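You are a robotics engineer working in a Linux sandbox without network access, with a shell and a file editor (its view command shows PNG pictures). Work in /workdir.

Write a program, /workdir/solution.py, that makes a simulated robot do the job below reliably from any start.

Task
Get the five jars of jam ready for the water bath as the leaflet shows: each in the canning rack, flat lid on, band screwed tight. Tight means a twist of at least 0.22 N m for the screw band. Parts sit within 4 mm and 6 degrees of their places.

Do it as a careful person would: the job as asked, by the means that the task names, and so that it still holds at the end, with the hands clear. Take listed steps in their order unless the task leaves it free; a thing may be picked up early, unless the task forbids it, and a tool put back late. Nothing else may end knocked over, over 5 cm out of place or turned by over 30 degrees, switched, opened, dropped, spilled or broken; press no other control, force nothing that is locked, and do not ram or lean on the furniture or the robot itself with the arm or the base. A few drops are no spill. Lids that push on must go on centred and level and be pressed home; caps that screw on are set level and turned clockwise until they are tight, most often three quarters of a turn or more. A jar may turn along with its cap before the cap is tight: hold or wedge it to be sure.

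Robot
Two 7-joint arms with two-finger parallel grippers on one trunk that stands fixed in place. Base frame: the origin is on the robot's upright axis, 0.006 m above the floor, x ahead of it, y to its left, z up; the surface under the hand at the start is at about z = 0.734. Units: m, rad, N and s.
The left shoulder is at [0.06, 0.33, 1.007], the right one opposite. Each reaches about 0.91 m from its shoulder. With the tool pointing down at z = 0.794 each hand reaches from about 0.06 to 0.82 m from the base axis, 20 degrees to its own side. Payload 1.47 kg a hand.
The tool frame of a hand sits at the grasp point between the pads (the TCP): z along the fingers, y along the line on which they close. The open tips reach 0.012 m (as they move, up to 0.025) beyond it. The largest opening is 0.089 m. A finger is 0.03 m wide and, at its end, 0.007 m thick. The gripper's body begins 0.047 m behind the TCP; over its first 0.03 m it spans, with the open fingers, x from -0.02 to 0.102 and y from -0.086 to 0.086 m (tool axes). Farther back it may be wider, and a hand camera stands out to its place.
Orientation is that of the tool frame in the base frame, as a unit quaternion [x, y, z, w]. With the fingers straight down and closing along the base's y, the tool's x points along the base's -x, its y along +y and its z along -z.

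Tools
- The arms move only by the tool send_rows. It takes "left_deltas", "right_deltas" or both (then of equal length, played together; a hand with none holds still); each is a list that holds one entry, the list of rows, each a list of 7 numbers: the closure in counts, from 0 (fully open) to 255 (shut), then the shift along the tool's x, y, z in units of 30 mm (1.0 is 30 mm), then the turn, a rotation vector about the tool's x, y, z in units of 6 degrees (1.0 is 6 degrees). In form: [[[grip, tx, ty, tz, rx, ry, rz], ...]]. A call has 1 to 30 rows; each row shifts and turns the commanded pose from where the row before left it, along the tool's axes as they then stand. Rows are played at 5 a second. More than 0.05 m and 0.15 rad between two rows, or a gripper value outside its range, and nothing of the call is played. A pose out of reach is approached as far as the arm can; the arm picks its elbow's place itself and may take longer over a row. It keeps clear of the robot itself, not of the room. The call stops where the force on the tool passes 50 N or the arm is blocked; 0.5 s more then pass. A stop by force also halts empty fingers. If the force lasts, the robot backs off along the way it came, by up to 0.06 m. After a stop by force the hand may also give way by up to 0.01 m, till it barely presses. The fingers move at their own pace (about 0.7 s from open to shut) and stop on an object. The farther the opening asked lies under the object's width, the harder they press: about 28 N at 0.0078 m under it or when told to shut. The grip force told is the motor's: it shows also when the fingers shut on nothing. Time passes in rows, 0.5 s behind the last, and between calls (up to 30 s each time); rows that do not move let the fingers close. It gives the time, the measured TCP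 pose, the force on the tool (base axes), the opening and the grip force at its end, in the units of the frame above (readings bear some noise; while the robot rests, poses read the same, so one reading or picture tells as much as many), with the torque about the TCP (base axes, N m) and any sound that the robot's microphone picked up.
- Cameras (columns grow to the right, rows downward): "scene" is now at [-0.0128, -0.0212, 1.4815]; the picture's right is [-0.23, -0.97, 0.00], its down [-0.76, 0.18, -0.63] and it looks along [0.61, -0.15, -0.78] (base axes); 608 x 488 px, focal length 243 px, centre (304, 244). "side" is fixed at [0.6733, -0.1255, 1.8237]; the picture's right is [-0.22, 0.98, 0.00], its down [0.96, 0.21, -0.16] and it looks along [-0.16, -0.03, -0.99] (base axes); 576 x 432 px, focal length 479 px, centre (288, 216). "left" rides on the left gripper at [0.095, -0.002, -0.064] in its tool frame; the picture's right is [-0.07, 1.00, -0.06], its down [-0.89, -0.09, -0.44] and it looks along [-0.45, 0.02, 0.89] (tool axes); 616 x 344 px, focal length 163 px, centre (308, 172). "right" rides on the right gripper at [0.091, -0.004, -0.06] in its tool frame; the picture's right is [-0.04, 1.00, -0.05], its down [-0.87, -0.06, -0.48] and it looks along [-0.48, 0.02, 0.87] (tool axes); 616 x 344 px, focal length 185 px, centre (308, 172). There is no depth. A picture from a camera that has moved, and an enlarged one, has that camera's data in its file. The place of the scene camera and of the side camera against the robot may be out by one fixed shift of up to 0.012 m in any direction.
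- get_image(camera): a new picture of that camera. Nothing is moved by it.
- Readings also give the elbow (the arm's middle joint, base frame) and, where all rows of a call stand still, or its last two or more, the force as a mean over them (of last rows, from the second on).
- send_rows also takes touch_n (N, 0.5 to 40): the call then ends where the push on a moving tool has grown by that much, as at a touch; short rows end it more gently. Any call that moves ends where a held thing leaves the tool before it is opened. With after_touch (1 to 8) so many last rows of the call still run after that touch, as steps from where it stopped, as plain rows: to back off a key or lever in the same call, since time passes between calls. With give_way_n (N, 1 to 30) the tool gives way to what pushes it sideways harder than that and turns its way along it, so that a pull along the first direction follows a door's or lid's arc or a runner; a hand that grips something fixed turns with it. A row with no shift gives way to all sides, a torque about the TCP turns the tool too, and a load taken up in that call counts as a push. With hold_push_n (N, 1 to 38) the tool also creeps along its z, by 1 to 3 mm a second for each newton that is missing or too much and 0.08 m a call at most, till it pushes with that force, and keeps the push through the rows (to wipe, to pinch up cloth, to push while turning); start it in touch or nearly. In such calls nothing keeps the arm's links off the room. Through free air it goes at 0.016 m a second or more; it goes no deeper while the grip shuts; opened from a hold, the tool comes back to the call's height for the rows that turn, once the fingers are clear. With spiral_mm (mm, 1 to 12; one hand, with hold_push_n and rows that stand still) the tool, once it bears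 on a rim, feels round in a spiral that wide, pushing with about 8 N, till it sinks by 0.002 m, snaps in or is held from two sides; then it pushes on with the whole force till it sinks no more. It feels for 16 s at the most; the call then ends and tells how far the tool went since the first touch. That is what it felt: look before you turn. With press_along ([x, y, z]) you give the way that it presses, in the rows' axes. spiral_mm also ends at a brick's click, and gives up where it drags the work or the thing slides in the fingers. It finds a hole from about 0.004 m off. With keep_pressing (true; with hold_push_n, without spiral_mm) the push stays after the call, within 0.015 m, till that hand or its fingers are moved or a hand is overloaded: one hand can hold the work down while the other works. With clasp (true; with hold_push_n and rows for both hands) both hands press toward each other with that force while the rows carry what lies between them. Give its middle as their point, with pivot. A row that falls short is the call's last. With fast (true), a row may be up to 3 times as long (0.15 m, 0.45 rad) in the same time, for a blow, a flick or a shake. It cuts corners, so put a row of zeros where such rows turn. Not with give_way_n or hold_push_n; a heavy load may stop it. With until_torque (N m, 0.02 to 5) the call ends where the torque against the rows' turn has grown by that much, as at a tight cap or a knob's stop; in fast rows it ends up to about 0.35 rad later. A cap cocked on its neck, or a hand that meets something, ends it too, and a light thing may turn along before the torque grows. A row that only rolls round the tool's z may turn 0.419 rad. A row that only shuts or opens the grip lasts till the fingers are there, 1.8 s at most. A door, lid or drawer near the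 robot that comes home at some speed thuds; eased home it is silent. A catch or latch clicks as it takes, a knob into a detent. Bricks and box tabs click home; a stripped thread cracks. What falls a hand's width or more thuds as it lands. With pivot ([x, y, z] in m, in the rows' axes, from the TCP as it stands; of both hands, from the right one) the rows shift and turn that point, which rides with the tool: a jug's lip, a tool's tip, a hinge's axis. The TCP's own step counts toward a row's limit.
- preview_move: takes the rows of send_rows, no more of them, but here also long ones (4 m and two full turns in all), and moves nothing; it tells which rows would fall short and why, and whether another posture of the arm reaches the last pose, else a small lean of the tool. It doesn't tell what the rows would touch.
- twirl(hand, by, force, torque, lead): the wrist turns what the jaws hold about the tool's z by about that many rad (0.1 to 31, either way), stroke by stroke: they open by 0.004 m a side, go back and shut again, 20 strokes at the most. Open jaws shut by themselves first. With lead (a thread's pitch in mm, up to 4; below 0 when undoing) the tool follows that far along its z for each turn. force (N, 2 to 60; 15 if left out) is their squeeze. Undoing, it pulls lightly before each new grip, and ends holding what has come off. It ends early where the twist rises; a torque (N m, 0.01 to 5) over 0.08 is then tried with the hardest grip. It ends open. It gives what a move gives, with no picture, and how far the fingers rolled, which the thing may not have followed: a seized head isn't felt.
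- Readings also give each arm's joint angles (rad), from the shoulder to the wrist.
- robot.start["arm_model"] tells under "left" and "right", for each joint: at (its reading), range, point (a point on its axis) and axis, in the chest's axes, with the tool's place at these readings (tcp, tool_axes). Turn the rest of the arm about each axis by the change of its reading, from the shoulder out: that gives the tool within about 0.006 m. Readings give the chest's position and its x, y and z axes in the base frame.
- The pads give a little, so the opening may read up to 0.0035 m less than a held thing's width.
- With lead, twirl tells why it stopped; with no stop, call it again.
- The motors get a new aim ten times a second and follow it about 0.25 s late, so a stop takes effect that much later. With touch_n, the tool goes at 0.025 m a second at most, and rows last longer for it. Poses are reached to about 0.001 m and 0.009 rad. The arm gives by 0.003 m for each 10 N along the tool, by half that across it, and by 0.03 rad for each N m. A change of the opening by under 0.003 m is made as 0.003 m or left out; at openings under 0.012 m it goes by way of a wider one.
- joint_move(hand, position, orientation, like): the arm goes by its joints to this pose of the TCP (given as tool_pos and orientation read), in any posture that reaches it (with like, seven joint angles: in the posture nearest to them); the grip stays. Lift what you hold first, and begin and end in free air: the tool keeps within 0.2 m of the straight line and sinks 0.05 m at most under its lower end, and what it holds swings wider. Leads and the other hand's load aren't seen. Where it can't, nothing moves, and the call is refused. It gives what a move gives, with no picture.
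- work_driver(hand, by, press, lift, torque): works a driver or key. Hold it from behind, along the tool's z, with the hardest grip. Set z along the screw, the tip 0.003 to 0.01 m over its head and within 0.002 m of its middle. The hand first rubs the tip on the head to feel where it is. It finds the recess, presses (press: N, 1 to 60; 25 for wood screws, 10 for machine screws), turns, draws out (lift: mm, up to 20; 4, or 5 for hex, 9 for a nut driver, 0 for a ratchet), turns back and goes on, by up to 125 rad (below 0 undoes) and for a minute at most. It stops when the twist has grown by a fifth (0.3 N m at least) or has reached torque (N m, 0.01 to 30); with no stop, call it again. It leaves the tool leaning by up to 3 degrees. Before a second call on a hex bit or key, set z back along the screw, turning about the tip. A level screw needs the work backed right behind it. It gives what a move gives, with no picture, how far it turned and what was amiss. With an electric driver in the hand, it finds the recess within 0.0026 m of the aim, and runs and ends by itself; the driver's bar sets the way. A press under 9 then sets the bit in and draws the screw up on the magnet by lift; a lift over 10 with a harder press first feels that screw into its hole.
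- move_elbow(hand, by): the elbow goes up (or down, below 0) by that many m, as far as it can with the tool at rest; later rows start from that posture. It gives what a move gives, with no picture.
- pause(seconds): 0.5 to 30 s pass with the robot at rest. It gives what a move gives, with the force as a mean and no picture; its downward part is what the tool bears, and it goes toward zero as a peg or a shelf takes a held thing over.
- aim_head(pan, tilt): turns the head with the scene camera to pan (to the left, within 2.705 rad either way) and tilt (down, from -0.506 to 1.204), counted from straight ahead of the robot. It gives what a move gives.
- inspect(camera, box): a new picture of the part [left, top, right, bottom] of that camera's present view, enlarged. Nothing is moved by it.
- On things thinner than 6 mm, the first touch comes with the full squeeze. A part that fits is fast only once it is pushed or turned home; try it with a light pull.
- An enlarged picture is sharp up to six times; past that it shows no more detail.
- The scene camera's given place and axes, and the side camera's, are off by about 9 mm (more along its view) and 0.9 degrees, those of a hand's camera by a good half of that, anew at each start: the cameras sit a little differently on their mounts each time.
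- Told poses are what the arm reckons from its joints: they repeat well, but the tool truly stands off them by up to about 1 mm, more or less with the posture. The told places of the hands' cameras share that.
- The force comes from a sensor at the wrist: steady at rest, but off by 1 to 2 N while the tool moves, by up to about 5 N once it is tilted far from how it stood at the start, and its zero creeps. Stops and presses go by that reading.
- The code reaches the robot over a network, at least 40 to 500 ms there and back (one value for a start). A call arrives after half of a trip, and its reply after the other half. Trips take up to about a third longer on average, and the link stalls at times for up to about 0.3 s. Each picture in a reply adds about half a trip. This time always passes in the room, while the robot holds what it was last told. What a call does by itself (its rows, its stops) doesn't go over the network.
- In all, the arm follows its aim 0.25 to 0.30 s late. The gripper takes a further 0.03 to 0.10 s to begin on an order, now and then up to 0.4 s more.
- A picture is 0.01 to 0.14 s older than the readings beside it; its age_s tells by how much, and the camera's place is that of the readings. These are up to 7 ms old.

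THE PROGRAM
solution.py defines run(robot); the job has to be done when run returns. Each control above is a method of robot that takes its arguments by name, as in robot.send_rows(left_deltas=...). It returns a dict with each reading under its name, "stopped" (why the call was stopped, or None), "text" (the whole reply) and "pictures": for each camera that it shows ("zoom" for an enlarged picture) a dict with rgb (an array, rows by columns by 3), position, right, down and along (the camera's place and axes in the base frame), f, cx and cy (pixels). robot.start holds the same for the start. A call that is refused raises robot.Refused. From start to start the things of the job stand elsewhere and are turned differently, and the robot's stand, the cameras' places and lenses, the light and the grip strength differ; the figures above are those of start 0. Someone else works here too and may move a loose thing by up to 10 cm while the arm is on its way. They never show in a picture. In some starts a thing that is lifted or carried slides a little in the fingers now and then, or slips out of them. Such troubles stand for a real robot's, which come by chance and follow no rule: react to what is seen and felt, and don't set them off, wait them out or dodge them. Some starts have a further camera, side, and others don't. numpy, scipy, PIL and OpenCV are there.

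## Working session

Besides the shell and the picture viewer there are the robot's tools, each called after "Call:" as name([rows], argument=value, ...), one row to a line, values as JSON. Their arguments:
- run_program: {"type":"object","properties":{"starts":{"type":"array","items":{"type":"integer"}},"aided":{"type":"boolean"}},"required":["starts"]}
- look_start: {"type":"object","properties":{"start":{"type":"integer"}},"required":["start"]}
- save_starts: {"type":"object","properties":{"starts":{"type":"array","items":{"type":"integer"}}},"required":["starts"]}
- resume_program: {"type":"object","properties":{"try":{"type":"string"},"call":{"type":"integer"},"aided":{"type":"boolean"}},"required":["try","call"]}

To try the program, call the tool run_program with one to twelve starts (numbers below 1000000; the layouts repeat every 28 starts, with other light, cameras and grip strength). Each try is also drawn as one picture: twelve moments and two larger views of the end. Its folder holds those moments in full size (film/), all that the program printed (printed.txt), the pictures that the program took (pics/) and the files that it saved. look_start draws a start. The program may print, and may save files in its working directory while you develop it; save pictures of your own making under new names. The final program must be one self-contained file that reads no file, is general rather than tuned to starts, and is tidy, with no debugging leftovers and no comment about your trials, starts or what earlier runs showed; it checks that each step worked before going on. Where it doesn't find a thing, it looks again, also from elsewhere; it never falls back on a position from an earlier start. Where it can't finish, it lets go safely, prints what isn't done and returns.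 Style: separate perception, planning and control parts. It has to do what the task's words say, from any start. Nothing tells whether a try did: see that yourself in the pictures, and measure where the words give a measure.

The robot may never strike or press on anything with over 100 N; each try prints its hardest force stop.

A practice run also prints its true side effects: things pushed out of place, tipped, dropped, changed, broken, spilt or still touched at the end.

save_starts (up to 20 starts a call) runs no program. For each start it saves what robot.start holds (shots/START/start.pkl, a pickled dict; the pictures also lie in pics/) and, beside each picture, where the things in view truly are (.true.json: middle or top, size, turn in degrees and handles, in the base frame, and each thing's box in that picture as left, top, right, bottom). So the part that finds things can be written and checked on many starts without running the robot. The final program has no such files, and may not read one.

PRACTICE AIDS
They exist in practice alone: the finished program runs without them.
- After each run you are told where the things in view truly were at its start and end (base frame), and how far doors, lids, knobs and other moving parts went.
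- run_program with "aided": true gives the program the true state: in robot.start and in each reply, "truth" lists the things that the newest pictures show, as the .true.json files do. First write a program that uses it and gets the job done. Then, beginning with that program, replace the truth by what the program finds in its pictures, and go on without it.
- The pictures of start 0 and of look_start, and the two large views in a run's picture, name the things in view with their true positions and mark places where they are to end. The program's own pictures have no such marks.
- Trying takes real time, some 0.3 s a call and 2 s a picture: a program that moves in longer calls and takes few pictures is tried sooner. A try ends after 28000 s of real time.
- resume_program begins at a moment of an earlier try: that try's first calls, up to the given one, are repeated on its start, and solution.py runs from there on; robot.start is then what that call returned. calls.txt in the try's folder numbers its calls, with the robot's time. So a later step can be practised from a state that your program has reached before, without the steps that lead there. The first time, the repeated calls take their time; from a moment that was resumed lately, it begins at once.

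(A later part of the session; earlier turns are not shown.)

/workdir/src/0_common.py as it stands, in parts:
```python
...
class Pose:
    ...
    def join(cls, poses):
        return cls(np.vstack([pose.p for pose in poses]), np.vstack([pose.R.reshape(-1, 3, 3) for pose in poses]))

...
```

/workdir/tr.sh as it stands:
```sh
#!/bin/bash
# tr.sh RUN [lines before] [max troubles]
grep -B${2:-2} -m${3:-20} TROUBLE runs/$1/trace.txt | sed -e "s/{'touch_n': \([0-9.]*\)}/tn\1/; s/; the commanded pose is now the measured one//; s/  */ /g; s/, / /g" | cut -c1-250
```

Call:
run_program(starts=[0,2,5,6,7,8,9,10,11,12,13,15], aided=true)

```text
start 0: the program ran to its end; ended at 1488 s after 822 calls; force stops 0; side effects: none; picture: runs/018_start0/film.png
truly, at the start (base frame, m): canning rack middle [0.596, -0.201, 0.76], turned -87.0 degrees; canning jar middle [0.786, 0.159, 0.77], turned 74.0 degrees; flat lid middle [0.641, -0.407, 0.756], turned -82.0 degrees; canning jar middle [0.629, 0.003, 0.774], turned -155.0 degrees; flat lid middle [0.636, -0.496, 0.756], turned 123.0 degrees; canning jar middle [0.6, 0.114, 0.774], turned -48.0 degrees; flat lid middle [0.541, -0.405, 0.756], turned -88.0 degrees; canning jar middle [0.715, 0.101, 0.774], turned 56.0 degrees; flat lid middle [0.538, -0.497, 0.756], turned -112.0 degrees; canning jar middle [0.444, -0.095, 0.766], turned -56.0 degrees; flat lid middle [0.451, -0.412, 0.756], turned -119.0 degrees; screw band middle [0.659, 0.22, 0.749], turned 131.0 degrees; screw band middle [0.523, 0.208, 0.749], turned 38.0 degrees; screw band middle [0.484, 0.085, 0.747], turned 79.0 degrees; screw band middle [0.555, -0.604, 0.749], turned 20.0 degrees; screw band middle [0.425, -0.568,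 0.749], turned 88.0 degrees
truly, at the end (base frame, m): canning rack middle [0.599, -0.198, 0.76], turned -87.0 degrees; canning jar middle [0.543, -0.244, 0.773], turned -117.0 degrees; flat lid middle [0.626, -0.263, 0.804], turned -169.0 degrees; canning jar middle [0.626, -0.263, 0.773], turned 86.0 degrees; flat lid middle [0.619, -0.131, 0.804], turned -4.0 degrees; canning jar middle [0.618, -0.131, 0.773], turned 132.0 degrees; flat lid middle [0.672, -0.194, 0.804], turned -146.0 degrees; canning jar middle [0.539, -0.16, 0.773], turned -131.0 degrees; flat lid middle [0.539, -0.16, 0.804], turned 124.0 degrees; canning jar middle [0.672, -0.194, 0.773], turned -146.0 degrees; flat lid middle [0.543, -0.244, 0.804], turned 103.0 degrees; screw band middle [0.539, -0.16, 0.801], turned -96.0 degrees; screw band middle [0.618, -0.131, 0.801], turned -78.0 degrees; screw band middle [0.672, -0.194, 0.801], turned 40.0 degrees; screw band middle [0.626, -0.263, 0.801], turned 161.0 degrees; screw band middle [0.543, -0.244, 0.801], turned 79.0 degrees
Trouble: the jar doesn't go down to its place
Trouble: stopped in row 4 (left hand): the arm was blocked (hand on something outside); the commanded pose is now the measured one
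Trouble: stopped in row 4 (left hand): the arm was blocked (hand on something outside); the commanded pose is now the measured one
Trouble: stopped in row 4 (left hand): the arm was blocked (hand on something outside); the commanded pose is now the measured one
Trouble: stopped in row 4 (left hand): the arm was blocked (hand on something outside); the commanded pose is now the measured one
Trouble: stopped in row 4 (left hand): the arm was blocked (hand on something outside); the commanded pose is now the measured one
Trouble: stopped in row 4 (left hand): the arm was blocked (hand on something outside); the commanded pose is now the measured one
Not done: the band at ring 1 isn't surely tight; it bore 0.00 N m.
Ring 2 is ready; its band bore 0.46 N m.
Ring 3 is ready; its band bore 0.49 N m.
Ring 4 is ready; its band bore 0.47 N m.
Not done: the band at ring 5 isn't surely tight; it bore 0.00 N m.
calls 822 real 2123

start 2: the program ran to its end; ended at 1675 s after 856 calls; force stops 0; side effects: none; picture: runs/018_start2/film.png
truly, at the start (base frame, m): canning rack middle [0.611, -0.031, 0.773], turned -90.0 degrees; canning jar middle [0.705, 0.394, 0.787], turned 95.0 degrees; flat lid middle [0.663, -0.22, 0.768], turned 108.0 degrees; canning jar middle [0.625, 0.138, 0.779], turned -36.0 degrees; flat lid middle [0.655, -0.307, 0.768], turned -83.0 degrees; canning jar middle [0.587, 0.313, 0.787], turned 141.0 degrees; flat lid middle [0.572, -0.212, 0.768], turned 101.0 degrees; canning jar middle [0.455, 0.078, 0.779], turned -90.0 degrees; flat lid middle [0.554, -0.298, 0.768], turned 86.0 degrees; canning jar middle [0.442, -0.102, 0.779], turned -10.0 degrees; flat lid middle [0.475, -0.197, 0.768], turned -85.0 degrees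; screw band middle [0.703, 0.52, 0.754], turned 33.0 degrees; screw band middle [0.455, 0.206, 0.76], turned -53.0 degrees; screw band middle [0.808, 0.312, 0.754], turned 30.0 degrees; screw band middle [0.514, -0.376, 0.762], turned 101.0 degrees; screw band middle [0.442, -0.33, 0.762], turned 46.0 degrees
truly, at the end (base frame, m): canning rack middle [0.614, -0.03, 0.773], turned -90.0 degrees; canning jar middle [0.637, 0.037, 0.786], turned -2.0 degrees; flat lid middle [0.558, -0.074, 0.817], turned 21.0 degrees; canning jar middle [0.557, -0.074, 0.786], turned -155.0 degrees; flat lid middle [0.655, -0.307, 0.768], turned -83.0 degrees; canning jar middle [0.585, 0.083, 0.784], turned 161.0 degrees; flat lid middle [0.557, 0.011, 0.817], turned 12.0 degrees; canning jar middle [0.557, 0.01, 0.786], turned 154.0 degrees; flat lid middle [0.635, -0.098, 0.817], turned -11.0 degrees; canning jar middle [0.636, -0.098, 0.786], turned -138.0 degrees; flat lid middle [0.637, 0.037, 0.817], turned -130.0 degrees; screw band middle [0.703, 0.52, 0.754], turned 33.0 degrees; screw band middle [0.637, 0.037, 0.813], turned 102.0 degrees; screw band middle [0.636, -0.098, 0.813], turned -99.0 degrees; screw band middle [0.557, 0.01, 0.813], turned 83.0 degrees; screw band middle [0.557, -0.074, 0.813], turned 41.0 degrees
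Trouble: stopped (left hand): the held thing left the tool; the commanded pose is now the measured one
Trouble: no further jar is to be found
Trouble: no further jar is to be found
Trouble: no further jar is to be found
Trouble: no further jar is to be found
Trouble: no further jar is to be found
Trouble: no further jar is to be found
Trouble: the band doesn't go over the jar's neck
Trouble: the band isn't where it should be
Not done: ring 1 lacks its jar, lid, band.
Ring 2 is ready; its band bore 0.36 N m.
Ring 3 is ready; its band bore 0.52 N m.
Ring 4 is ready; its band bore 0.32 N m.
Ring 5 is ready; its band bore 0.53 N m.
calls 856 real 2476

start 5: the program ran to its end; ended at 1261 s after 729 calls; force stops 0; side effects: none; picture: runs/018_start5/film.png
truly, at the start (base frame, m): canning rack middle [0.576, -0.107, 0.773], turned -103.0 degrees; canning jar middle [0.676, 0.09, 0.788], turned 98.0 degrees; flat lid middle [0.609, -0.316, 0.767], turned -115.0 degrees; canning jar middle [0.418, -0.055, 0.78], turned 93.0 degrees; flat lid middle [0.597, -0.402, 0.767], turned -98.0 degrees; canning jar middle [0.552, 0.189, 0.788], turned -110.0 degrees; flat lid middle [0.514, -0.307, 0.767], turned 92.0 degrees; canning jar middle [0.565, 0.098, 0.788], turned -93.0 degrees; flat lid middle [0.501, -0.4, 0.767], turned 67.0 degrees; canning jar middle [0.43, 0.106, 0.788], turned -89.0 degrees; flat lid middle [0.417, -0.309, 0.767], turned 55.0 degrees; screw band middle [0.511, 0.303, 0.76], turned 71.0 degrees; screw band middle [0.677, 0.321, 0.758], turned 20.0 degrees; screw band middle [0.456, 0.196, 0.76], turned -3.0 degrees; screw band middle [0.53, -0.541, 0.758], turned -150.0 degrees; screw band middle [0.342, -0.298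, 0.753], turned 174.0 degrees
truly, at the end (base frame, m): canning rack middle [0.578, -0.106, 0.773], turned -103.0 degrees; canning jar middle [0.506, -0.134, 0.787], turned -84.0 degrees; flat lid middle [0.584, -0.186, 0.822], turned 92.0 degrees; canning jar middle [0.619, -0.038, 0.787], turned -10.0 degrees; flat lid middle [0.655, -0.124, 0.822], turned 144.0 degrees; canning jar middle [0.528, -0.045, 0.787], turned 95.0 degrees; flat lid middle [0.619, -0.038, 0.822], turned 21.0 degrees; canning jar middle [0.585, -0.186, 0.787], turned 78.0 degrees; flat lid middle [0.507, -0.135, 0.822], turned -59.0 degrees; canning jar middle [0.656, -0.123, 0.787], turned 96.0 degrees; flat lid middle [0.528, -0.045, 0.822], turned -52.0 degrees; screw band middle [0.528, -0.045, 0.818], turned 7.0 degrees; screw band middle [0.619, -0.038, 0.818], turned 67.0 degrees; screw band middle [0.506, -0.134, 0.818], turned -23.0 degrees; screw band middle [0.585, -0.186, 0.818], turned 56.0 degrees; screw band middle [0.656, -0.123, 0.818], turned 139.0 degrees
Ring 1 is ready; its band bore 0.43 N m.
Ring 2 is ready; its band bore 0.36 N m.
Ring 3 is ready; its band bore 0.39 N m.
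Ring 4 is ready; its band bore 0.48 N m.
Ring 5 is ready; its band bore 0.46 N m.
calls 729 real 1995

start 6: the program ran to its end; ended at 1380 s after 808 calls; force stops 0; side effects: none; picture: runs/018_start6/film.png
truly, at the start (base frame, m): canning rack middle [0.643, -0.006, 0.776], turned -95.0 degrees; canning jar middle [0.75, 0.283, 0.783], turned 80.0 degrees; flat lid middle [0.727, -0.214, 0.77], turned -82.0 degrees; canning jar middle [0.659, 0.222, 0.791], turned 109.0 degrees; flat lid middle [0.732, -0.302, 0.77], turned -79.0 degrees; canning jar middle [0.569, 0.314, 0.791], turned -136.0 degrees; flat lid middle [0.641, -0.222, 0.77], turned 107.0 degrees; canning jar middle [0.479, 0.085, 0.783], turned 174.0 degrees; flat lid middle [0.643, -0.317, 0.77], turned 88.0 degrees; canning jar middle [0.465, -0.061, 0.783], turned -60.0 degrees; flat lid middle [0.553, -0.23, 0.77], turned -69.0 degrees; screw band middle [0.565, 0.201, 0.764], turned 160.0 degrees; screw band middle [0.439, 0.302, 0.764], turned -128.0 degrees; screw band middle [0.556, 0.508, 0.756], turned -9.0 degrees; screw band middle [0.621, -0.457, 0.761], turned -6.0 degrees; screw band middle [0.725, -0.387, 0.764], turned -1.0 degrees
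truly, at the end (base frame, m): canning rack middle [0.644, -0.005, 0.776], turned -95.0 degrees; canning jar middle [0.723, -0.012, 0.79], turned -91.0 degrees; flat lid middle [0.724, -0.012, 0.825], turned 95.0 degrees; canning jar middle [0.578, -0.047, 0.79], turned -11.0 degrees; flat lid middle [0.771, -0.289, 0.758], turned -52.0 degrees; canning jar middle [0.586, 0.047, 0.79], turned 116.0 degrees; flat lid middle [0.577, -0.047, 0.825], turned 29.0 degrees; canning jar middle [0.663, -0.081, 0.79], turned 79.0 degrees; flat lid middle [0.586, 0.047, 0.825], turned 35.0 degrees; canning jar middle [0.674, 0.066, 0.79], turned 84.0 degrees; flat lid middle [0.663, -0.081, 0.825], turned -125.0 degrees; screw band middle [0.578, -0.047, 0.821], turned 149.0 degrees; screw band middle [0.586, 0.047, 0.821], turned -154.0 degrees; screw band middle [0.556, 0.508, 0.756], turned -9.0 degrees; screw band middle [0.723, -0.012, 0.821], turned 176.0 degrees; screw band middle [0.663, -0.081, 0.821], turned -14.0 degrees
Trouble: the jar isn't where it should be
Trouble: the fingers didn't shut on the lid
Trouble: the fingers didn't shut on the lid
Trouble: the fingers didn't shut on the lid
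Trouble: the fingers didn't shut on the lid
Trouble: the right hand met something on its way
Trouble: the fingers didn't shut on the lid
Trouble: the right hand has no room at the lid
Ring 1 is ready; its band bore 0.49 N m.
Not done: ring 2 lacks its lid, band.
Ring 3 is ready; its band bore 0.47 N m.
Ring 4 is ready; its band bore 0.33 N m.
Ring 5 is ready; its band bore 0.47 N m.
calls 808 real 1984

start 7: the program ran to its end; ended at 1098 s after 708 calls; force stops 0; side effects: none; picture: runs/018_start7/film.png
truly, at the start (base frame, m): canning rack middle [0.565, 0.06, 0.76], turned -71.0 degrees; canning jar middle [0.578, 0.578, 0.766], turned -117.0 degrees; flat lid middle [0.615, -0.191, 0.752], turned -106.0 degrees; canning jar middle [0.408, 0.009, 0.766], turned 80.0 degrees; flat lid middle [0.617, -0.274, 0.752], turned 95.0 degrees; canning jar middle [0.557, 0.339, 0.774], turned 44.0 degrees; flat lid middle [0.524, -0.193, 0.752], turned -80.0 degrees; canning jar middle [0.524, 0.226, 0.774], turned 162.0 degrees; flat lid middle [0.521, -0.283, 0.752], turned -87.0 degrees; canning jar middle [0.447, 0.292, 0.774], turned -125.0 degrees; flat lid middle [0.425, -0.192, 0.752], turned -108.0 degrees; screw band middle [0.575, 0.487, 0.744], turned -80.0 degrees; screw band middle [0.656, 0.286, 0.747], turned 39.0 degrees; screw band middle [0.389, 0.162, 0.739], turned 101.0 degrees; screw band middle [0.589, -0.393, 0.746], turned -90.0 degrees; screw band middle [0.409, -0.306, 0.746], turned 57.0 degrees
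truly, at the end (base frame, m): canning rack middle [0.567, 0.059, 0.76], turned -71.0 degrees; canning jar middle [0.521, -0.005, 0.773], turned 74.0 degrees; flat lid middle [0.522, -0.006, 0.808], turned 162.0 degrees; canning jar middle [0.613, -0.001, 0.773], turned -19.0 degrees; flat lid middle [0.613, -0.001, 0.808], turned 8.0 degrees; canning jar middle [0.64, 0.085, 0.773], turned -118.0 degrees; flat lid middle [0.492, 0.083, 0.808], turned -162.0 degrees; canning jar middle [0.493, 0.083, 0.773], turned 38.0 degrees; flat lid middle [0.566, 0.139, 0.808], turned -141.0 degrees; canning jar middle [0.566, 0.139, 0.773], turned 125.0 degrees; flat lid middle [0.64, 0.085, 0.808], turned 156.0 degrees; screw band middle [0.566, 0.139, 0.804], turned 20.0 degrees; screw band middle [0.493, 0.083, 0.804], turned 29.0 degrees; screw band middle [0.64, 0.085, 0.804], turned 135.0 degrees; screw band middle [0.613, -0.001, 0.804], turned -126.0 degrees; screw band middle [0.521, -0.005, 0.804], turned 71.0 degrees
Ring 1 is ready; its band bore 0.47 N m.
Ring 2 is ready; its band bore 0.43 N m.
Ring 3 is ready; its band bore 0.51 N m.
Ring 4 is ready; its band bore 0.47 N m.
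Ring 5 is ready; its band bore 0.48 N m.
calls 708 real 1731

start 8: the program ran to its end; ended at 1337 s after 718 calls; force stops 0; side effects: none; picture: runs/018_start8/film.png
truly, at the start (base frame, m): canning rack middle [0.46, 0.067, 0.763], turned -91.0 degrees; canning jar middle [0.372, 0.485, 0.778], turned 76.0 degrees; flat lid middle [0.519, -0.115, 0.758], turned 120.0 degrees; canning jar middle [0.69, 0.375, 0.77], turned 109.0 degrees; flat lid middle [0.536, -0.207, 0.758], turned 94.0 degrees; canning jar middle [0.437, 0.412, 0.778], turned 155.0 degrees; flat lid middle [0.429, -0.124, 0.758], turned 97.0 degrees; canning jar middle [0.42, 0.338, 0.778], turned -126.0 degrees; flat lid middle [0.439, -0.219, 0.758], turned -90.0 degrees; canning jar middle [0.284, 0.067, 0.77], turned 55.0 degrees; flat lid middle [0.337, -0.139, 0.758], turned -64.0 degrees; screw band middle [0.295, 0.179, 0.743], turned -178.0 degrees; screw band middle [0.306, 0.448, 0.752], turned -108.0 degrees; screw band middle [0.517, 0.518, 0.752], turned 141.0 degrees; screw band middle [0.574, -0.271, 0.752], turned -82.0 degrees; screw band middle [0.536, -0.408, 0.743], turned -23.0 degrees
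truly, at the end (base frame, m): canning rack middle [0.462, 0.065, 0.763], turned -92.0 degrees; canning jar middle [0.403, 0.108, 0.777], turned -134.0 degrees; flat lid middle [0.404, 0.109, 0.81], turned -4.0 degrees; canning jar middle [0.69, 0.373, 0.77], turned 110.0 degrees; flat lid middle [0.538, 0.063, 0.81], turned -85.0 degrees; canning jar middle [0.482, -0.009, 0.777], turned -8.0 degrees; flat lid middle [0.483, -0.009, 0.81], turned -4.0 degrees; canning jar middle [0.4, 0.021, 0.777], turned 111.0 degrees; flat lid middle [0.4, 0.021, 0.81], turned -151.0 degrees; canning jar middle [0.537, 0.063, 0.777], turned -121.0 degrees; flat lid middle [0.337, -0.139, 0.758], turned -64.0 degrees; screw band middle [0.537, 0.063, 0.806], turned 12.0 degrees; screw band middle [0.4, 0.021, 0.806], turned -128.0 degrees; screw band middle [0.482, -0.009, 0.806], turned -179.0 degrees; screw band middle [0.574, -0.271, 0.752], turned -82.0 degrees; screw band middle [0.403, 0.108, 0.806], turned -117.0 degrees
Trouble: there is no clear way for the left hand
Trouble: there is no clear way for the left hand
Trouble: there is no clear way for the left hand
Trouble: there is no clear way for the left hand
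Trouble: stopped in row 4 (left hand): the held thing left the tool; the commanded pose is now the measured one
Trouble: there is no clear way for the left hand
Trouble: there is no clear way for the left hand
Ring 1 is ready; its band bore 0.36 N m.
Not done: ring 2 lacks its jar, lid, band.
Ring 3 is ready; its band bore 0.48 N m.
Ring 4 is ready; its band bore 0.49 N m.
Ring 5 is ready; its band bore 0.48 N m.
calls 718 real 1930

start 9: the program ran to its end; ended at 1565 s after 900 calls; force stops 0; side effects: none; picture: runs/018_start9/film.png
truly, at the start (base frame, m): canning rack middle [0.488, 0.021, 0.761], turned -76.0 degrees; canning jar middle [0.327, 0.286, 0.775], turned -132.0 degrees; flat lid middle [0.569, -0.197, 0.757], turned 84.0 degrees; canning jar middle [0.309, 0.083, 0.767], turned 31.0 degrees; flat lid middle [0.578, -0.274, 0.757], turned 95.0 degrees; canning jar middle [0.438, 0.29, 0.775], turned 18.0 degrees; flat lid middle [0.474, -0.197, 0.757], turned -86.0 degrees; canning jar middle [0.319, 0.169, 0.772], turned -97.0 degrees; flat lid middle [0.476, -0.279, 0.757], turned 91.0 degrees; canning jar middle [0.547, 0.297, 0.775], turned 112.0 degrees; flat lid middle [0.376, -0.212, 0.757], turned -73.0 degrees; screw band middle [0.464, 0.22, 0.75], turned 38.0 degrees; screw band middle [0.409, 0.475, 0.742], turned -83.0 degrees; screw band middle [0.518, 0.408, 0.75], turned -63.0 degrees; screw band middle [0.664, -0.325, 0.742], turned 85.0 degrees; screw band middle [0.607, -0.527, 0.742], turned -174.0 degrees
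truly, at the end (base frame, m): canning rack middle [0.491, 0.019, 0.761], turned -77.0 degrees; canning jar middle [0.425, 0.045, 0.774], turned 94.0 degrees; flat lid middle [0.496, 0.09, 0.805], turned 34.0 degrees; canning jar middle [0.496, 0.09, 0.774], turned -64.0 degrees; flat lid middle [0.444, -0.032, 0.805], turned 121.0 degrees; canning jar middle [0.528, -0.043, 0.774], turned 144.0 degrees; flat lid middle [0.559, 0.035, 0.805], turned -166.0 degrees; canning jar middle [0.56, 0.035, 0.774], turned 123.0 degrees; flat lid middle [0.426, 0.046, 0.805], turned 26.0 degrees; canning jar middle [0.444, -0.032, 0.774], turned 73.0 degrees; flat lid middle [0.527, -0.043, 0.805], turned 93.0 degrees; screw band middle [0.425, 0.045, 0.801], turned -51.0 degrees; screw band middle [0.56, 0.035, 0.801], turned -111.0 degrees; screw band middle [0.496, 0.09, 0.801], turned -94.0 degrees; screw band middle [0.528, -0.043, 0.801], turned -67.0 degrees; screw band middle [0.444, -0.032, 0.801], turned 141.0 degrees
Trouble: the band doesn't go over the jar's neck
Trouble: the band doesn't go over the jar's neck
Trouble: the band doesn't go over the jar's neck
Ring 1 is ready; its band bore 0.37 N m.
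Ring 2 is ready; its band bore 0.37 N m.
Ring 3 is ready; its band bore 0.40 N m.
Ring 4 is ready; its band bore 0.42 N m.
Ring 5 is ready; its band bore 0.39 N m.
calls 900 real 2614

start 10: the program ran to its end; ended at 1161 s after 658 calls; force stops 0; side effects: none; picture: runs/018_start10/film.png
truly, at the start (base frame, m): canning rack middle [0.619, -0.079, 0.761], turned -99.0 degrees; canning jar middle [0.804, 0.26, 0.767], turned 131.0 degrees; flat lid middle [0.694, -0.298, 0.755], turned -94.0 degrees; canning jar middle [0.425, 0.102, 0.775], turned -167.0 degrees; flat lid middle [0.694, -0.378, 0.755], turned 103.0 degrees; canning jar middle [0.531, 0.218, 0.775], turned -97.0 degrees; flat lid middle [0.597, -0.299, 0.755], turned -65.0 degrees; canning jar middle [0.618, 0.118, 0.775], turned -8.0 degrees; flat lid middle [0.603, -0.383, 0.755], turned -74.0 degrees; canning jar middle [0.439, -0.003, 0.767], turned 119.0 degrees; flat lid middle [0.508, -0.3, 0.755], turned -93.0 degrees; screw band middle [0.504, 0.369, 0.742], turned -140.0 degrees; screw band middle [0.439, 0.335, 0.748], turned 123.0 degrees; screw band middle [0.401, 0.198, 0.747], turned -152.0 degrees; screw band middle [0.572, -0.5, 0.75], turned 13.0 degrees; screw band middle [0.461, -0.146, 0.742], turned -54.0 degrees
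truly, at the end (base frame, m): canning rack middle [0.622, -0.077, 0.761], turned -98.0 degrees; canning jar middle [0.897, 0.296, 0.767], turned 127.0 degrees; flat lid middle [0.692, -0.088, 0.805], turned -149.0 degrees; canning jar middle [0.691, -0.088, 0.774], turned 82.0 degrees; flat lid middle [0.559, -0.111, 0.805], turned 64.0 degrees; canning jar middle [0.572, -0.028, 0.774], turned -169.0 degrees; flat lid middle [0.572, -0.028, 0.805], turned -86.0 degrees; canning jar middle [0.559, -0.111, 0.774], turned -91.0 degrees; flat lid middle [0.603, -0.383, 0.755], turned -74.0 degrees; canning jar middle [0.634, -0.149, 0.774], turned 36.0 degrees; flat lid middle [0.635, -0.149, 0.805], turned -138.0 degrees; screw band middle [0.504, 0.369, 0.742], turned -140.0 degrees; screw band middle [0.559, -0.111, 0.801], turned 6.0 degrees; screw band middle [0.691, -0.088, 0.801], turned 60.0 degrees; screw band middle [0.634, -0.149, 0.801], turned 62.0 degrees; screw band middle [0.572, -0.028, 0.801], turned 26.0 degrees
Trouble: the jar isn't where it should be
Trouble: no hand can bring a jar to the rack
Trouble: no hand can bring a jar to the rack
Trouble: no hand can bring a jar to the rack
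Trouble: no hand can bring a jar to the rack
Trouble: no hand can bring a jar to the rack
Trouble: no hand can bring a jar to the rack
Trouble: stopped in row 4 (left hand): the arm was blocked (hand on something outside); the commanded pose is now the measured one
Ring 1 is ready; its band bore 0.44 N m.
Not done: ring 2 lacks its jar, lid, band.
Ring 3 is ready; its band bore 0.44 N m.
Ring 4 is ready; its band bore 0.44 N m.
Ring 5 is ready; its band bore 0.54 N m.
calls 658 real 1695

start 11: the program ran to its end; ended at 1609 s after 776 calls; force stops 0; side effects: none; picture: runs/018_start11/film.png
truly, at the start (base frame, m): canning rack middle [0.624, 0.038, 0.775], turned -94.0 degrees; canning jar middle [0.728, 0.339, 0.785], turned -132.0 degrees; flat lid middle [0.692, -0.175, 0.769], turned -71.0 degrees; canning jar middle [0.457, 0.023, 0.781], turned -63.0 degrees; flat lid middle [0.702, -0.257, 0.769], turned -82.0 degrees; canning jar middle [0.575, 0.343, 0.789], turned -62.0 degrees; flat lid middle [0.604, -0.181, 0.769], turned -74.0 degrees; canning jar middle [0.496, 0.197, 0.785], turned -96.0 degrees; flat lid middle [0.612, -0.269, 0.769], turned 96.0 degrees; canning jar middle [0.412, 0.142, 0.781], turned -54.0 degrees; flat lid middle [0.518, -0.179, 0.769], turned -126.0 degrees; screw band middle [0.616, 0.211, 0.758], turned -145.0 degrees; screw band middle [0.424, 0.314, 0.759], turned -31.0 degrees; screw band middle [0.647, 0.483, 0.762], turned -100.0 degrees; screw band middle [0.63, -0.414, 0.759], turned -72.0 degrees; screw band middle [0.487, -0.274, 0.763], turned -174.0 degrees
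truly, at the end (base frame, m): canning rack middle [0.626, 0.037, 0.775], turned -95.0 degrees; canning jar middle [0.703, 0.03, 0.788], turned -59.0 degrees; flat lid middle [0.703, 0.029, 0.822], turned 18.0 degrees; canning jar middle [0.644, -0.038, 0.788], turned 159.0 degrees; flat lid middle [0.644, -0.038, 0.822], turned 166.0 degrees; canning jar middle [0.657, 0.107, 0.788], turned 163.0 degrees; flat lid middle [0.56, -0.005, 0.822], turned -139.0 degrees; canning jar middle [0.56, -0.005, 0.788], turned 174.0 degrees; flat lid middle [0.569, 0.087, 0.822], turned -33.0 degrees; canning jar middle [0.568, 0.088, 0.788], turned 157.0 degrees; flat lid middle [0.656, 0.107, 0.822], turned 141.0 degrees; screw band middle [0.703, 0.03, 0.818], turned 46.0 degrees; screw band middle [0.657, 0.107, 0.818], turned -106.0 degrees; screw band middle [0.568, 0.088, 0.818], turned -100.0 degrees; screw band middle [0.644, -0.038, 0.818], turned 8.0 degrees; screw band middle [0.56, -0.005, 0.818], turned -170.0 degrees
Ring 1 is ready; its band bore 0.33 N m.
Ring 2 is ready; its band bore 0.43 N m.
Ring 3 is ready; its band bore 0.52 N m.
Ring 4 is ready; its band bore 0.43 N m.
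Ring 5 is ready; its band bore 0.41 N m.
calls 776 real 2421

start 12: the program ran to its end; ended at 38 s after 23 calls; force stops 0; side effects: none; picture: runs/018_start12/film.png
truly, at the start (base frame, m): canning rack middle [0.508, -0.208, 0.76], turned -82.0 degrees; canning jar middle [0.524, 0.015, 0.774], turned 85.0 degrees; flat lid middle [0.549, -0.407, 0.754], turned -93.0 degrees; canning jar middle [0.427, 0.047, 0.774], turned 107.0 degrees; flat lid middle [0.559, -0.49, 0.754], turned 92.0 degrees; canning jar middle [0.516, 0.143, 0.774], turned 50.0 degrees; flat lid middle [0.458, -0.408, 0.754], turned -81.0 degrees; canning jar middle [0.591, 0.212, 0.774], turned -82.0 degrees; flat lid middle [0.46, -0.499, 0.754], turned 103.0 degrees; canning jar middle [0.379, -0.117, 0.765], turned -41.0 degrees; flat lid middle [0.367, -0.414, 0.754], turned -100.0 degrees; screw band middle [0.352, 0.144, 0.74], turned -25.0 degrees; screw band middle [0.493, 0.26, 0.749], turned 33.0 degrees; screw band middle [0.624, -0.029, 0.746], turned -175.0 degrees; screw band middle [0.565, -0.575, 0.748], turned 56.0 degrees; screw band middle [0.364, -0.611, 0.748], turned -8.0 degrees
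truly, at the end (base frame, m): canning rack middle [0.508, -0.208, 0.76], turned -82.0 degrees; canning jar middle [0.524, 0.015, 0.774], turned 85.0 degrees; flat lid middle [0.549, -0.407, 0.754], turned -93.0 degrees; canning jar middle [0.427, 0.047, 0.774], turned 107.0 degrees; flat lid middle [0.559, -0.49, 0.754], turned 92.0 degrees; canning jar middle [0.516, 0.143, 0.774], turned 50.0 degrees; flat lid middle [0.458, -0.408, 0.754], turned -81.0 degrees; canning jar middle [0.591, 0.212, 0.774], turned -82.0 degrees; flat lid middle [0.46, -0.499, 0.754], turned 103.0 degrees; canning jar middle [0.379, -0.117, 0.765], turned -41.0 degrees; flat lid middle [0.367, -0.414, 0.754], turned -100.0 degrees; screw band middle [0.352, 0.144, 0.74], turned -25.0 degrees; screw band middle [0.493, 0.26, 0.749], turned 33.0 degrees; screw band middle [0.624, -0.029, 0.746], turned -175.0 degrees; screw band middle [0.565, -0.575, 0.748], turned 56.0 degrees; screw band middle [0.364, -0.611, 0.748], turned -8.0 degrees
Trouble: it found no way there; nothing moved
Trouble: it found no way there; nothing moved
Trouble: it found no way there; nothing moved
Trouble: the rack couldn't be located
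Not done: ring 1 lacks its jar, lid, band.
Not done: ring 2 lacks its jar, lid, band.
Not done: ring 3 lacks its jar, lid, band.
Not done: ring 4 lacks its jar, lid, band.
Not done: ring 5 lacks its jar, lid, band.
calls 23 real 41

start 13: the program ran to its end; ended at 1604 s after 995 calls; force stops 1, the hardest at 73 N; side effects: none; picture: runs/018_start13/film.png
truly, at the start (base frame, m): canning rack middle [0.596, -0.177, 0.765], turned -109.0 degrees; canning jar middle [0.705, 0.14, 0.779], turned -120.0 degrees; flat lid middle [0.64, -0.409, 0.761], turned 72.0 degrees; canning jar middle [0.704, 0.205, 0.779], turned 72.0 degrees; flat lid middle [0.627, -0.492, 0.761], turned 74.0 degrees; canning jar middle [0.616, 0.127, 0.779], turned 151.0 degrees; flat lid middle [0.536, -0.398, 0.761], turned 89.0 degrees; canning jar middle [0.688, 0.057, 0.779], turned 129.0 degrees; flat lid middle [0.528, -0.481, 0.761], turned -102.0 degrees; canning jar middle [0.43, -0.173, 0.771], turned 86.0 degrees; flat lid middle [0.435, -0.385, 0.761], turned -72.0 degrees; screw band middle [0.606, 0.224, 0.755], turned 64.0 degrees; screw band middle [0.491, 0.3, 0.747], turned 68.0 degrees; screw band middle [0.441, 0.0, 0.747], turned -58.0 degrees; screw band middle [0.408, -0.254, 0.747], turned 140.0 degrees; screw band middle [0.405, -0.467, 0.755], turned 100.0 degrees
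truly, at the end (base frame, m): canning rack middle [0.6, -0.171, 0.765], turned -108.0 degrees; canning jar middle [0.535, -0.194, 0.777], turned -37.0 degrees; flat lid middle [0.599, -0.239, 0.807], turned -163.0 degrees; canning jar middle [0.56, -0.117, 0.777], turned -162.0 degrees; flat lid middle [0.535, -0.194, 0.807], turned -178.0 degrees; canning jar middle [0.599, -0.239, 0.777], turned -147.0 degrees; flat lid middle [0.666, -0.191, 0.807], turned -151.0 degrees; canning jar middle [0.641, -0.118, 0.777], turned -162.0 degrees; flat lid middle [0.641, -0.118, 0.807], turned 64.0 degrees; canning jar middle [0.666, -0.191, 0.777], turned 174.0 degrees; flat lid middle [0.559, -0.117, 0.807], turned 115.0 degrees; screw band middle [0.56, -0.117, 0.803], turned -105.0 degrees; screw band middle [0.535, -0.194, 0.803], turned -148.0 degrees; screw band middle [0.666, -0.191, 0.803], turned 70.0 degrees; screw band middle [0.641, -0.118, 0.803], turned -98.0 degrees; screw band middle [0.599, -0.239, 0.803], turned 168.0 degrees
Trouble: the jar doesn't sit well
Trouble: the right hand has no room at the jar
Trouble: stopped in row 4 (left hand): the arm was blocked (hand on something outside); the commanded pose is now the measured one
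Trouble: stopped in row 4 (left hand): the force on the tool passed its limit at 73 N (the readings are from after the stop); the commanded pose is now the measured one
Trouble: stopped in row 4 (left hand): the arm was blocked (hand on something outside); the commanded pose is now the measured one
Trouble: stopped in row 4 (left hand): the arm was blocked (hand on something outside); the commanded pose is now the measured one
Trouble: stopped in row 4 (left hand): the arm was blocked (hand on something outside); the commanded pose is now the measured one
Trouble: stopped in row 4 (left hand): the arm was blocked (hand on something outside); the commanded pose is now the measured one
Not done: the band at ring 1 isn't surely tight; it bore 0.00 N m.
Ring 2 is ready; its band bore 0.43 N m.
Ring 3 is ready; its band bore 0.37 N m.
Ring 4 is ready; its band bore 0.43 N m.
Ring 5 is ready; its band bore 0.38 N m.
calls 995 real 2504

start 15: the program ran to its end; ended at 1483 s after 910 calls; force stops 0; side effects: none; picture: runs/018_start15/film.png
truly, at the start (base frame, m): canning rack middle [0.63, 0.044, 0.776], turned -97.0 degrees; canning jar middle [0.777, 0.384, 0.787], turned -25.0 degrees; flat lid middle [0.674, -0.171, 0.769], turned -69.0 degrees; canning jar middle [0.595, 0.226, 0.786], turned 126.0 degrees; flat lid middle [0.679, -0.262, 0.769], turned -86.0 degrees; canning jar middle [0.617, 0.398, 0.79], turned 157.0 degrees; flat lid middle [0.572, -0.179, 0.769], turned -81.0 degrees; canning jar middle [0.458, 0.12, 0.782], turned -117.0 degrees; flat lid middle [0.584, -0.261, 0.769], turned 97.0 degrees; canning jar middle [0.535, 0.246, 0.79], turned 35.0 degrees; flat lid middle [0.478, -0.179, 0.769], turned -83.0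 degrees; screw band middle [0.608, 0.522, 0.763], turned 37.0 degrees; screw band middle [0.46, 0.403, 0.763], turned 156.0 degrees; screw band middle [0.697, 0.307, 0.763], turned 21.0 degrees; screw band middle [0.431, -0.322, 0.76], turned 113.0 degrees; screw band middle [0.459, -0.036, 0.755], turned 49.0 degrees
truly, at the end (base frame, m): canning rack middle [0.632, 0.042, 0.776], turned -98.0 degrees; canning jar middle [0.711, 0.033, 0.79], turned 133.0 degrees; flat lid middle [0.576, 0.099, 0.825], turned 145.0 degrees; canning jar middle [0.576, 0.099, 0.79], turned -56.0 degrees; flat lid middle [0.646, -0.033, 0.825], turned 123.0 degrees; canning jar middle [0.667, 0.114, 0.79], turned -72.0 degrees; flat lid middle [0.711, 0.033, 0.825], turned 137.0 degrees; canning jar middle [0.646, -0.034, 0.79], turned 88.0 degrees; flat lid middle [0.565, 0.004, 0.825], turned -42.0 degrees; canning jar middle [0.565, 0.003, 0.79], turned -153.0 degrees; flat lid middle [0.667, 0.115, 0.825], turned 108.0 degrees; screw band middle [0.711, 0.033, 0.82], turned -95.0 degrees; screw band middle [0.565, 0.003, 0.82], turned -154.0 degrees; screw band middle [0.576, 0.099, 0.82], turned 158.0 degrees; screw band middle [0.646, -0.034, 0.82], turned -59.0 degrees; screw band middle [0.667, 0.114, 0.821], turned -105.0 degrees
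Trouble: the left hand has no room at the jar
Trouble: the left hand has no room at the jar
Trouble: the left hand has no room at the jar
Trouble: it found no way there; nothing moved
Trouble: stopped in row 4 (right hand): the arm was blocked (hand on something outside); the commanded pose is now the measured one
Ring 1 is ready; its band bore 0.48 N m.
Ring 2 is ready; its band bore 0.40 N m.
Ring 3 is ready; its band bore 0.45 N m.
Ring 4 is ready; its band bore 0.43 N m.
Ring 5 is ready; its band bore 0.42 N m.
calls 910 real 2312
```

```bash
cd /workdir
./tr.sh 018_start0 3 4 | cut -c1-230; echo; ./tr.sh 018_start13 2 5| cut -c1-230
```

```text
#112 t178 r put>bring>settle>move 2 [0.6161 -0.1321 0.8363] F [0.0 0.4 -2.4] T [-0.05 -0.01 -0.02] R [10.4 -0.3] o 0.0548 27.7 q [ 0.3 0.4 0. 1.9 -0. 0.6 0.1] 
#113 t180 r put>bring>feel 20 tn6.0 [0.6148 -0.1318 0.8211] F [-1.3 0.3 -1.6] T [-0.08 0.0 -0.02] R [10.7 -0.2] o 0.0548 27.6 q [ 0.3 0.5 -0. 1.9 -0. 0.6 0.1] STOP:stopped in row 11 (right hand): TOUCH; the commanded pose now lies
#114 t182 r put>bring>feel 12 tn6.0 [0.6151 -0.1322 0.8212] F [-0.4 0.0 -1.5] T [-0.05 0.0 -0.02] R [10.8 -0.2] o 0.0548 28.1 q [ 0.3 0.5 -0. 1.9 -0. 0.6 0.1] STOP:stopped in row 4 (right hand): TOUCH; the commanded pose now lies 
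!! TROUBLE #114 the jar doesn't go down to its place
--
#566 t1017 l tighten>park>travel>go joint_move [0.3298 0.38 1.1201] F [-1.0 0.7 0.3] T [-0.09 -0.15 0.0] R [0. 0.1] o 0.0189 0.0 q [-0.2 -0.7 -0. 2.2 -0. 1.6 -0.7] [('stops so far' 1)]
#567 t1018 r tighten>rise>move 4 [0.6722 -0.2013 0.8463] F [-0.2 0.8 -0.5] T [-0.12 -0.04 0.0] R [-15.9 0.1] o 0.064 0.1 q [0.1 0.7 0. 1.4 0.3 1.1 1.2] [('stops so far' 1)]
#568 t1020 r tighten>move 5 [0.6437 -0.2075 0.9026] F [-0.2 0.9 -0.8] T [-0.1 -0.02 -0.01] R [-15.9 0.1] o 0.064 0.0 q [0.1 0.5 0. 1.5 0.3 1.2 1.2] [('stops so far' 1)]
!! TROUBLE #568 stopped in row 4 (left hand): the arm was blocked (hand on something outside)
--
#717 t1275 l tighten>park>travel>go joint_move [0.33 0.3803 1.1199] F [-0.8 0.9 0.1] T [-0.09 -0.11 -0.02] R [0.3 0.2] o 0.0181 0.0 q [-0.2 -0.7 -0. 2.2 -0. 1.6 -0.7] [('stops so far' 2)]
#718 t1276 r tighten>rise>move 3 [0.6277 -0.2749 0.8449] F [-0.2 0.8 -0.4] T [-0.1 -0.03 -0.01] R [-22.9 -0.3] o 0.0645 0.0 q [-0.1 0.5 0.1 1.7 0.4 1. 1.1] [('stops so far' 2)]
#719 t1278 r tighten>move 5 [0.5989 -0.2767 0.9033] F [-0.4 0.9 -0.1] T [-0.13 -0.06 -0.02] R [-23. 0.] o 0.0645 0.0 q [-0.1 0.4 0.1 1.8 0.4 1.1 1.2] [('stops so far' 2)]
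!! TROUBLE #719 stopped in row 4 (left hand): the arm was blocked (hand on something outside)
--
#743 t1327 l tighten>park>travel>go joint_move [0.3298 0.3802 1.1203] F [-1.2 0.7 0.4] T [-0.08 -0.18 -0.01] R [0.4 0. ] o 0.0181 0.0 q [-0.2 -0.7 -0. 2.2 -0. 1.6 -0.7] [('stops so far' 3)]
#744 t1329 r tighten>rise>move 4 [0.6745 -0.2043 0.8439] F [-0.4 0.8 0.2] T [-0.12 -0.06 -0.01] R [-30.3 -0.2] o 0.0645 0.1 q [-0. 0.8 0.1 1.3 0.5 1.2 1.1] [('stops so far' 3)]
#745 t1330 r tighten>move 5 [0.6467 -0.2097 0.9031] F [0.1 1.0 -0.2] T [-0.14 0.0 0.02] R [-29.9 0.2] o 0.0645 0.0 q [-0. 0.6 0.1 1.4 0.5 1.3 1.1] [('stops so far' 3)]
!! TROUBLE #745 stopped in row 4 (left hand): the arm was blocked (hand on something outside)

#70 t97 r put>confirm>travel>go joint_move [0.5637 -0.2243 0.9095] F [-0.2 -0.4 -0.2] T [0.08 -0.03 0.01] R [ 2.9 -4.7] o 0.0608 0.1 q [ 0.2 0.1 -0. 2.1 0. 0.8 1. ] 
 #71 fit put>confirm>look jar [ 597.2 -240.1 808.3] moved [2.4 4.3 0.6] tilt 1.2 score 0.72 jar | ERR [ 0.8 -0.5 0.7] tilt 0 yaw 72 jar 72.0
!! TROUBLE #71 the jar doesn't sit well
--
#184 t262 r pick>travel>go joint_move [0.6146 0.1244 0.9094] F [0.0 -0.4 -0.1] T [0.07 0.0 -0.01] R [14.3 -0.5] o 0.0692 0.1 q [ 0.6 0.7 0. 1.2 0. 0.9 -0.2] 
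 #185 fit pick>check>look jar [619.4 128.5 801.2] moved [ 0.6 -0.2 -3.9] tilt 22.1 score 0.65 jar | ERR [-5. -6.4 -6.2] tilt 0 yaw 151 jar 151.0
!! TROUBLE #185 the right hand has no room at the jar
--
#649 t1034 r tighten>rise>move 4 [0.665 -0.2026 0.8493] F [0.3 -0.1 -0.3] T [0.06 0.04 -0.01] R [-23.3 -0.2] o 0.0616 0.1 q [0. 0.6 0.1 1.5 0.4 1. 1.3] [('stops so far' 1)]
#650 t1035 r tighten>move 5 [0.6365 -0.2091 0.9096] F [0.5 -0.1 -0.4] T [0.05 0.08 -0.01] R [-22.9 0.1] o 0.0616 0.2 q [0. 0.5 0.1 1.6 0.4 1.1 1.3] [('stops so far' 1)]
!! TROUBLE #650 stopped in row 4 (left hand): the arm was blocked (hand on something outside)
--
#681 t1089 r tighten>rise>move 4 [0.6429 -0.1263 0.8492] F [0.3 -0.1 -0.4] T [0.04 0.06 -0.02] R [-22.9 -0. ] o 0.062 0.0 q [0.1 0.6 0.1 1.5 0.4 1. 1.3] [('stops so far' '2 the hardest at 73 N')]
#682 t1090 r tighten>move 5 [0.6149 -0.1358 0.9095] F [0.3 0.0 -0.4] T [0.03 0.06 -0.02] R [-23. -0.1] o 0.062 0.1 q [0.1 0.5 0.1 1.6 0.4 1.1 1.3] [('stops so far' '2 the hardest at 73 N')]
!! TROUBLE #682 stopped in row 4 (left hand): the force on the tool passed its limit at 73 N (the readings are from after the stop)
--
#815 t1306 r tighten>rise>move 3 [0.6006 -0.2514 0.8483] F [0.4 -0.1 -0.6] T [0.06 0.07 -0.02] R [-30.1 -0. ] o 0.062 0.0 q [-0.1 0.5 0.1 1.8 0.6 1. 1. ] [('stops so far' '3 the hardest at 73 N')]
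#816 t1308 r tighten>move 5 [0.5727 -0.255 0.9094] F [0.5 0.2 -0.7] T [0.03 0.07 0.0] R [-30.1 -0. ] o 0.062 0.0 q [-0.1 0.3 0.1 1.9 0.5 1.1 1.1] [('stops so far' '3 the hardest at 73 N')]
!! TROUBLE #816 stopped in row 4 (left hand): the arm was blocked (hand on something outside)
```

```bash
cd /workdir && for s in 5 7 9; do grep STROKE runs/018_start$s/trace.txt | sed 's/   STROKE//; s/np.float64//g' | head -14; done
```

```text
 start (153.0, 317.0)
 0.29 0.24 0.39 | P -0.07 -0.27 -0.26 -0.28 | g 28.0 27.7 25.1 | band,rel (151.0, 317.0)
 0.43 0.46 0.42 | P -0.11 -0.27 -0.29 -0.27 | g 28.1 27.3 27.5 | band,rel (135.0, 317.0)
 start (91.0, 278.0)
 0.35 0.39 0.36 | P -0.03 -0.19 -0.18 -0.16 | g 27.5 27.8 27.9 | band,rel (74.0, 284.0)
 0.37 0.32 0.13 | P -0.05 -0.20 -0.17 -0.16 | g 27.8 27.4 26.9 | band,rel (67.0, 283.0)
 start (25.0, 83.0)
 0.29 0.39 0.41 | P -0.10 -0.25 -0.26 -0.26 | g 27.9 28.1 27.6 | band,rel (9.0, 88.0)
 0.36 0.14 0.45 | P -0.13 -0.26 -0.25 -0.28 | g 28.1 26.4 25.3 | band,rel (6.0, 89.0)
 start (14.0, 292.0)
 0.48 0.50 0.44 | P -0.08 -0.25 -0.26 -0.26 | g 27.7 27.9 27.7 | band,rel (-2.0, 292.0)
 0.27 0.22 0.41 | P -0.08 -0.24 -0.25 -0.27 | g 27.4 25.7 25.7 | band,rel (-7.0, 293.0)
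 0.40 0.39 0.42 | P -0.09 -0.28 -0.27 -0.27 | g 27.8 27.5 27.8 | band,rel (-23.0, 298.0)
 start (75.0, 23.0)
 start (155.0, 108.0)
 0.31 0.22 0.48 | P 0.11 -0.03 -0.03 -0.07 | g 27.3 25.9 25.7 | band,rel (150.0, 108.0)
 0.47 0.46 0.51 | P 0.11 -0.06 -0.06 -0.06 | g 27.6 27.8 28.1 | band,rel (135.0, 107.0)
 start (33.0, 105.0)
 0.17 0.33 0.50 | P 0.03 -0.05 -0.12 -0.12 | g 27.2 24.7 25.8 | band,rel (26.0, 105.0)
 0.48 0.43 0.30 | P 0.07 -0.10 -0.11 -0.10 | g 27.8 27.9 27.7 | band,rel (19.0, 105.0)
 start (44.0, 9.0)
 0.51 0.51 0.46 | P 0.04 -0.18 -0.19 -0.20 | g 27.9 27.7 27.6 | band,rel (28.0, 9.0)
 0.24 0.32 0.47 | P -0.02 -0.11 -0.15 -0.14 | g 27.2 25.5 25.5 | band,rel (23.0, 9.0)
 start (91.0, 4.0)
 0.47 0.49 0.42 | P 0.05 -0.16 -0.17 -0.16 | g 27.4 28.1 27.5 | band,rel (78.0, 4.0)
 0.26 0.43 0.46 | P 0.03 -0.10 -0.15 -0.17 | g 26.6 26.6 25.9 | band,rel (68.0, 4.0)
 start (-108.0, 107.0)
 0.49 0.32 0.13 | P 0.10 -0.06 -0.05 0.01 | g 27.8 27.5 26.3 | band,rel (-112.0, 107.0)
 start (-52.0, 227.0)
 0.16 0.16 0.19 | P 0.21 0.37 0.24 0.15 | g 27.5 27.4 27.3 | band,rel (-68.0, 228.0)
 0.37 0.22 0.18 | P 0.22 0.12 0.17 0.28 | g 26.9 28.1 27.6 | band,rel (-85.0, 229.0)
 0.33 0.20 0.19 | P 0.24 0.13 0.12 0.12 | g 27.8 26.8 25.6 | band,rel (-91.0, 234.0)
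 0.33 0.37 0.38 | P 0.23 0.12 0.12 0.13 | g 28.1 27.9 27.6 | band,rel (-107.0, 234.0)
 0.25 0.33 0.36 | P 0.21 0.12 0.13 0.13 | g 27.4 25.6 25.6 | band,rel (-113.0, 234.0)
 start (-52.0, 24.0)
 0.11 0.05 0.19 | P 0.12 0.17 0.15 0.07 | g 27.1 26.1 25.7 | band,rel (-58.0, 23.0)
 0.37 0.39 0.31 | P 0.14 -0.00 -0.01 -0.01 | g 27.3 27.2 27.4 | band,rel (-74.0, 23.0)
 0.24 0.30 0.22 | P 0.11 0.01 -0.01 -0.01 | g 27.5 25.8 26.1 | band,rel (-80.0, 24.0)
 0.29 0.33 0.42 | P 0.11 -0.00 0.00 0.01 | g 27.8 27.2 27.7 | band,rel (-97.0, 31.0)
 start (-28.0, 144.0)
 0.05 0.38 0.38 | P 0.06 0.03 -0.09 -0.07 | g 27.4 26.1 26.3 | band,rel (-34.0, 145.0)
 0.38 0.23 0.20 | P 0.05 -0.10 -0.10 -0.08 | g 28.4 28.0 26.6 | band,rel (-35.0, 145.0)
```

```bash
cd /workdir && cat > dev/strokes.py <<'E'
import sys,re,glob
for r in sys.argv[1:]:
  for d in sorted(glob.glob(f'/workdir/runs/{r}*')):
    out=[]
    for l in open(d+'/trace.txt'):
        if 'STROKE' not in l: continue
        l=l.replace('np.float64','')
        m=re.search(r'\(+([-\d.nan]+)\)?, \(?([-\d.nan]+)\)+\s*$',l)
        b,rel=(float(m[1]),float(m[2])) if m else (0,0)
        if 'start' in l: out.append('|'); b0,r0=b,rel; continue
        t=[float(x) for x in l.split('|')[0].split()[1:]]
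        w=lambda x:(x+180)%360-180
        out.append('%s:%.0f/%+.0f'%(','.join('%d'%round(x*100) for x in t),w(b0-b),w(rel-r0))); b0,r0=b,rel
    print(d.split('/')[-1][4:],*out)
E
python dev/strokes.py 018
```

```text
start0 | 45,47,46:16/+0 31,41,51:14/+8 | 21,36,42:11/+7 42,49,51:16/+1 | 43,48,47:15/-1 34,46,45:16/+8
start10 | 20,44,44:14/+6 35,43,43:15/+7 | 41,42,45:14/+4 49,44,34:16/+0 | 54,46,54:17/+1 38,21,51:1/-1 | 25,44,47:6/+1 38,40,41:16/+0
start11 | 7,11,20:9/+5 36,32,29:16/+1 33,9,36:6/+0 | 39,47,43:16/+0 41,39,36:16/+0 | 44,50,46:13/+1 46,27,16:5/+0 47,53,52:16/+0 | 34,14,45:3/+0 43,43,46:17/+0 | 35,21,37:11/+0 45,40,41:16/+0
start12
start13 | | 35,25,39:2/+0 48,37,16:4/+1 | 47,41,43:15/+1 23,18,15:16/-1 25,26,43:7/+1 32,40,46:16/+7 | 38,43,51:15/+4 42,42,37:12/+1 | 25,14,39:8/+7 37,38,43:16/+0 29,28,36:6/+0 34,37,37:16/+0
start15 | 29,32,44:17/+0 48,43,48:15/-1 | 30,40,38:7/+1 38,45,46:16/+6 | 51,42,19:6/+0 41,43,45:17/+1 | 25,20,46:4/-1 45,42,39:17/+1 33,41,44:6/+0 | 25,20,26:14/-1 16,23,39:17/+1 35,25,37:6/+0 37,40,45:16/+0
start2 | 29,24,41:8/+8 53,34,36:6/+2 | 59,52,51:16/+1 36,23,53:4/-1 | 14,22,11:14/+6 16,18,16:17/+1 12,11,10:16/-1 15,32,32:11/+0 35,30,28:17/+1 | 47,58,53:11/+0 54,39,25:4/+0
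start5 | 29,24,39:2/+0 43,46,42:16/+0 | 35,39,36:17/+6 37,32,13:7/-1 | 29,39,41:16/+5 36,14,45:3/+1 | 48,50,44:16/+0 27,22,41:5/+1 40,39,42:16/+5 | 45,46,52:14/-1 49,31,15:4/+1
start6 | 42,49,50:11/+0 33,20,47:2/+0 | 24,27,52:1/-1 33,22,29:4/+4 39,29,12:2/+2 37,28,13:1/+0 47,45,53:15/+1 | 24,26,49:4/+0 33,15,43:1/+1 33,22,42:0/+0 | 49,44,47:12/+0 31,19,32:1/+1
start7 | 31,22,48:5/+0 47,46,51:15/-1 | 17,33,50:7/+0 48,43,30:7/+0 | 51,51,46:16/+0 24,32,47:5/+0 | 47,49,42:13/+0 26,43,46:10/+0 | 49,32,13:4/+0 50,48,45:17/+1
start8 | 17,19,17:17/+0 20,16,19:16/-1 16,16,21:14/+6 30,35,41:16/+0 35,36,38:17/+1 | 48,47,48:17/+0 45,51,34:8/+0 | 36,26,48:7/+0 45,49,51:16/+0 | 20,48,57:8/+0 43,45,49:16/+0
start9 | 16,16,19:16/+1 37,22,18:17/+1 33,20,19:6/+5 33,37,38:16/+0 25,33,36:6/+0 | 11,5,19:6/-1 37,39,31:16/+0 24,30,22:6/+1 29,33,42:17/+7 | 5,38,38:6/+1 38,23,20:1/+0 42,39,40:16/+0 | 9,27,39:7/+0 46,42,38:16/+0 26,10,20:6/+6 39,33,10:5/+1 | 34,13,37:2/+0 40,32,39:11/+1
```

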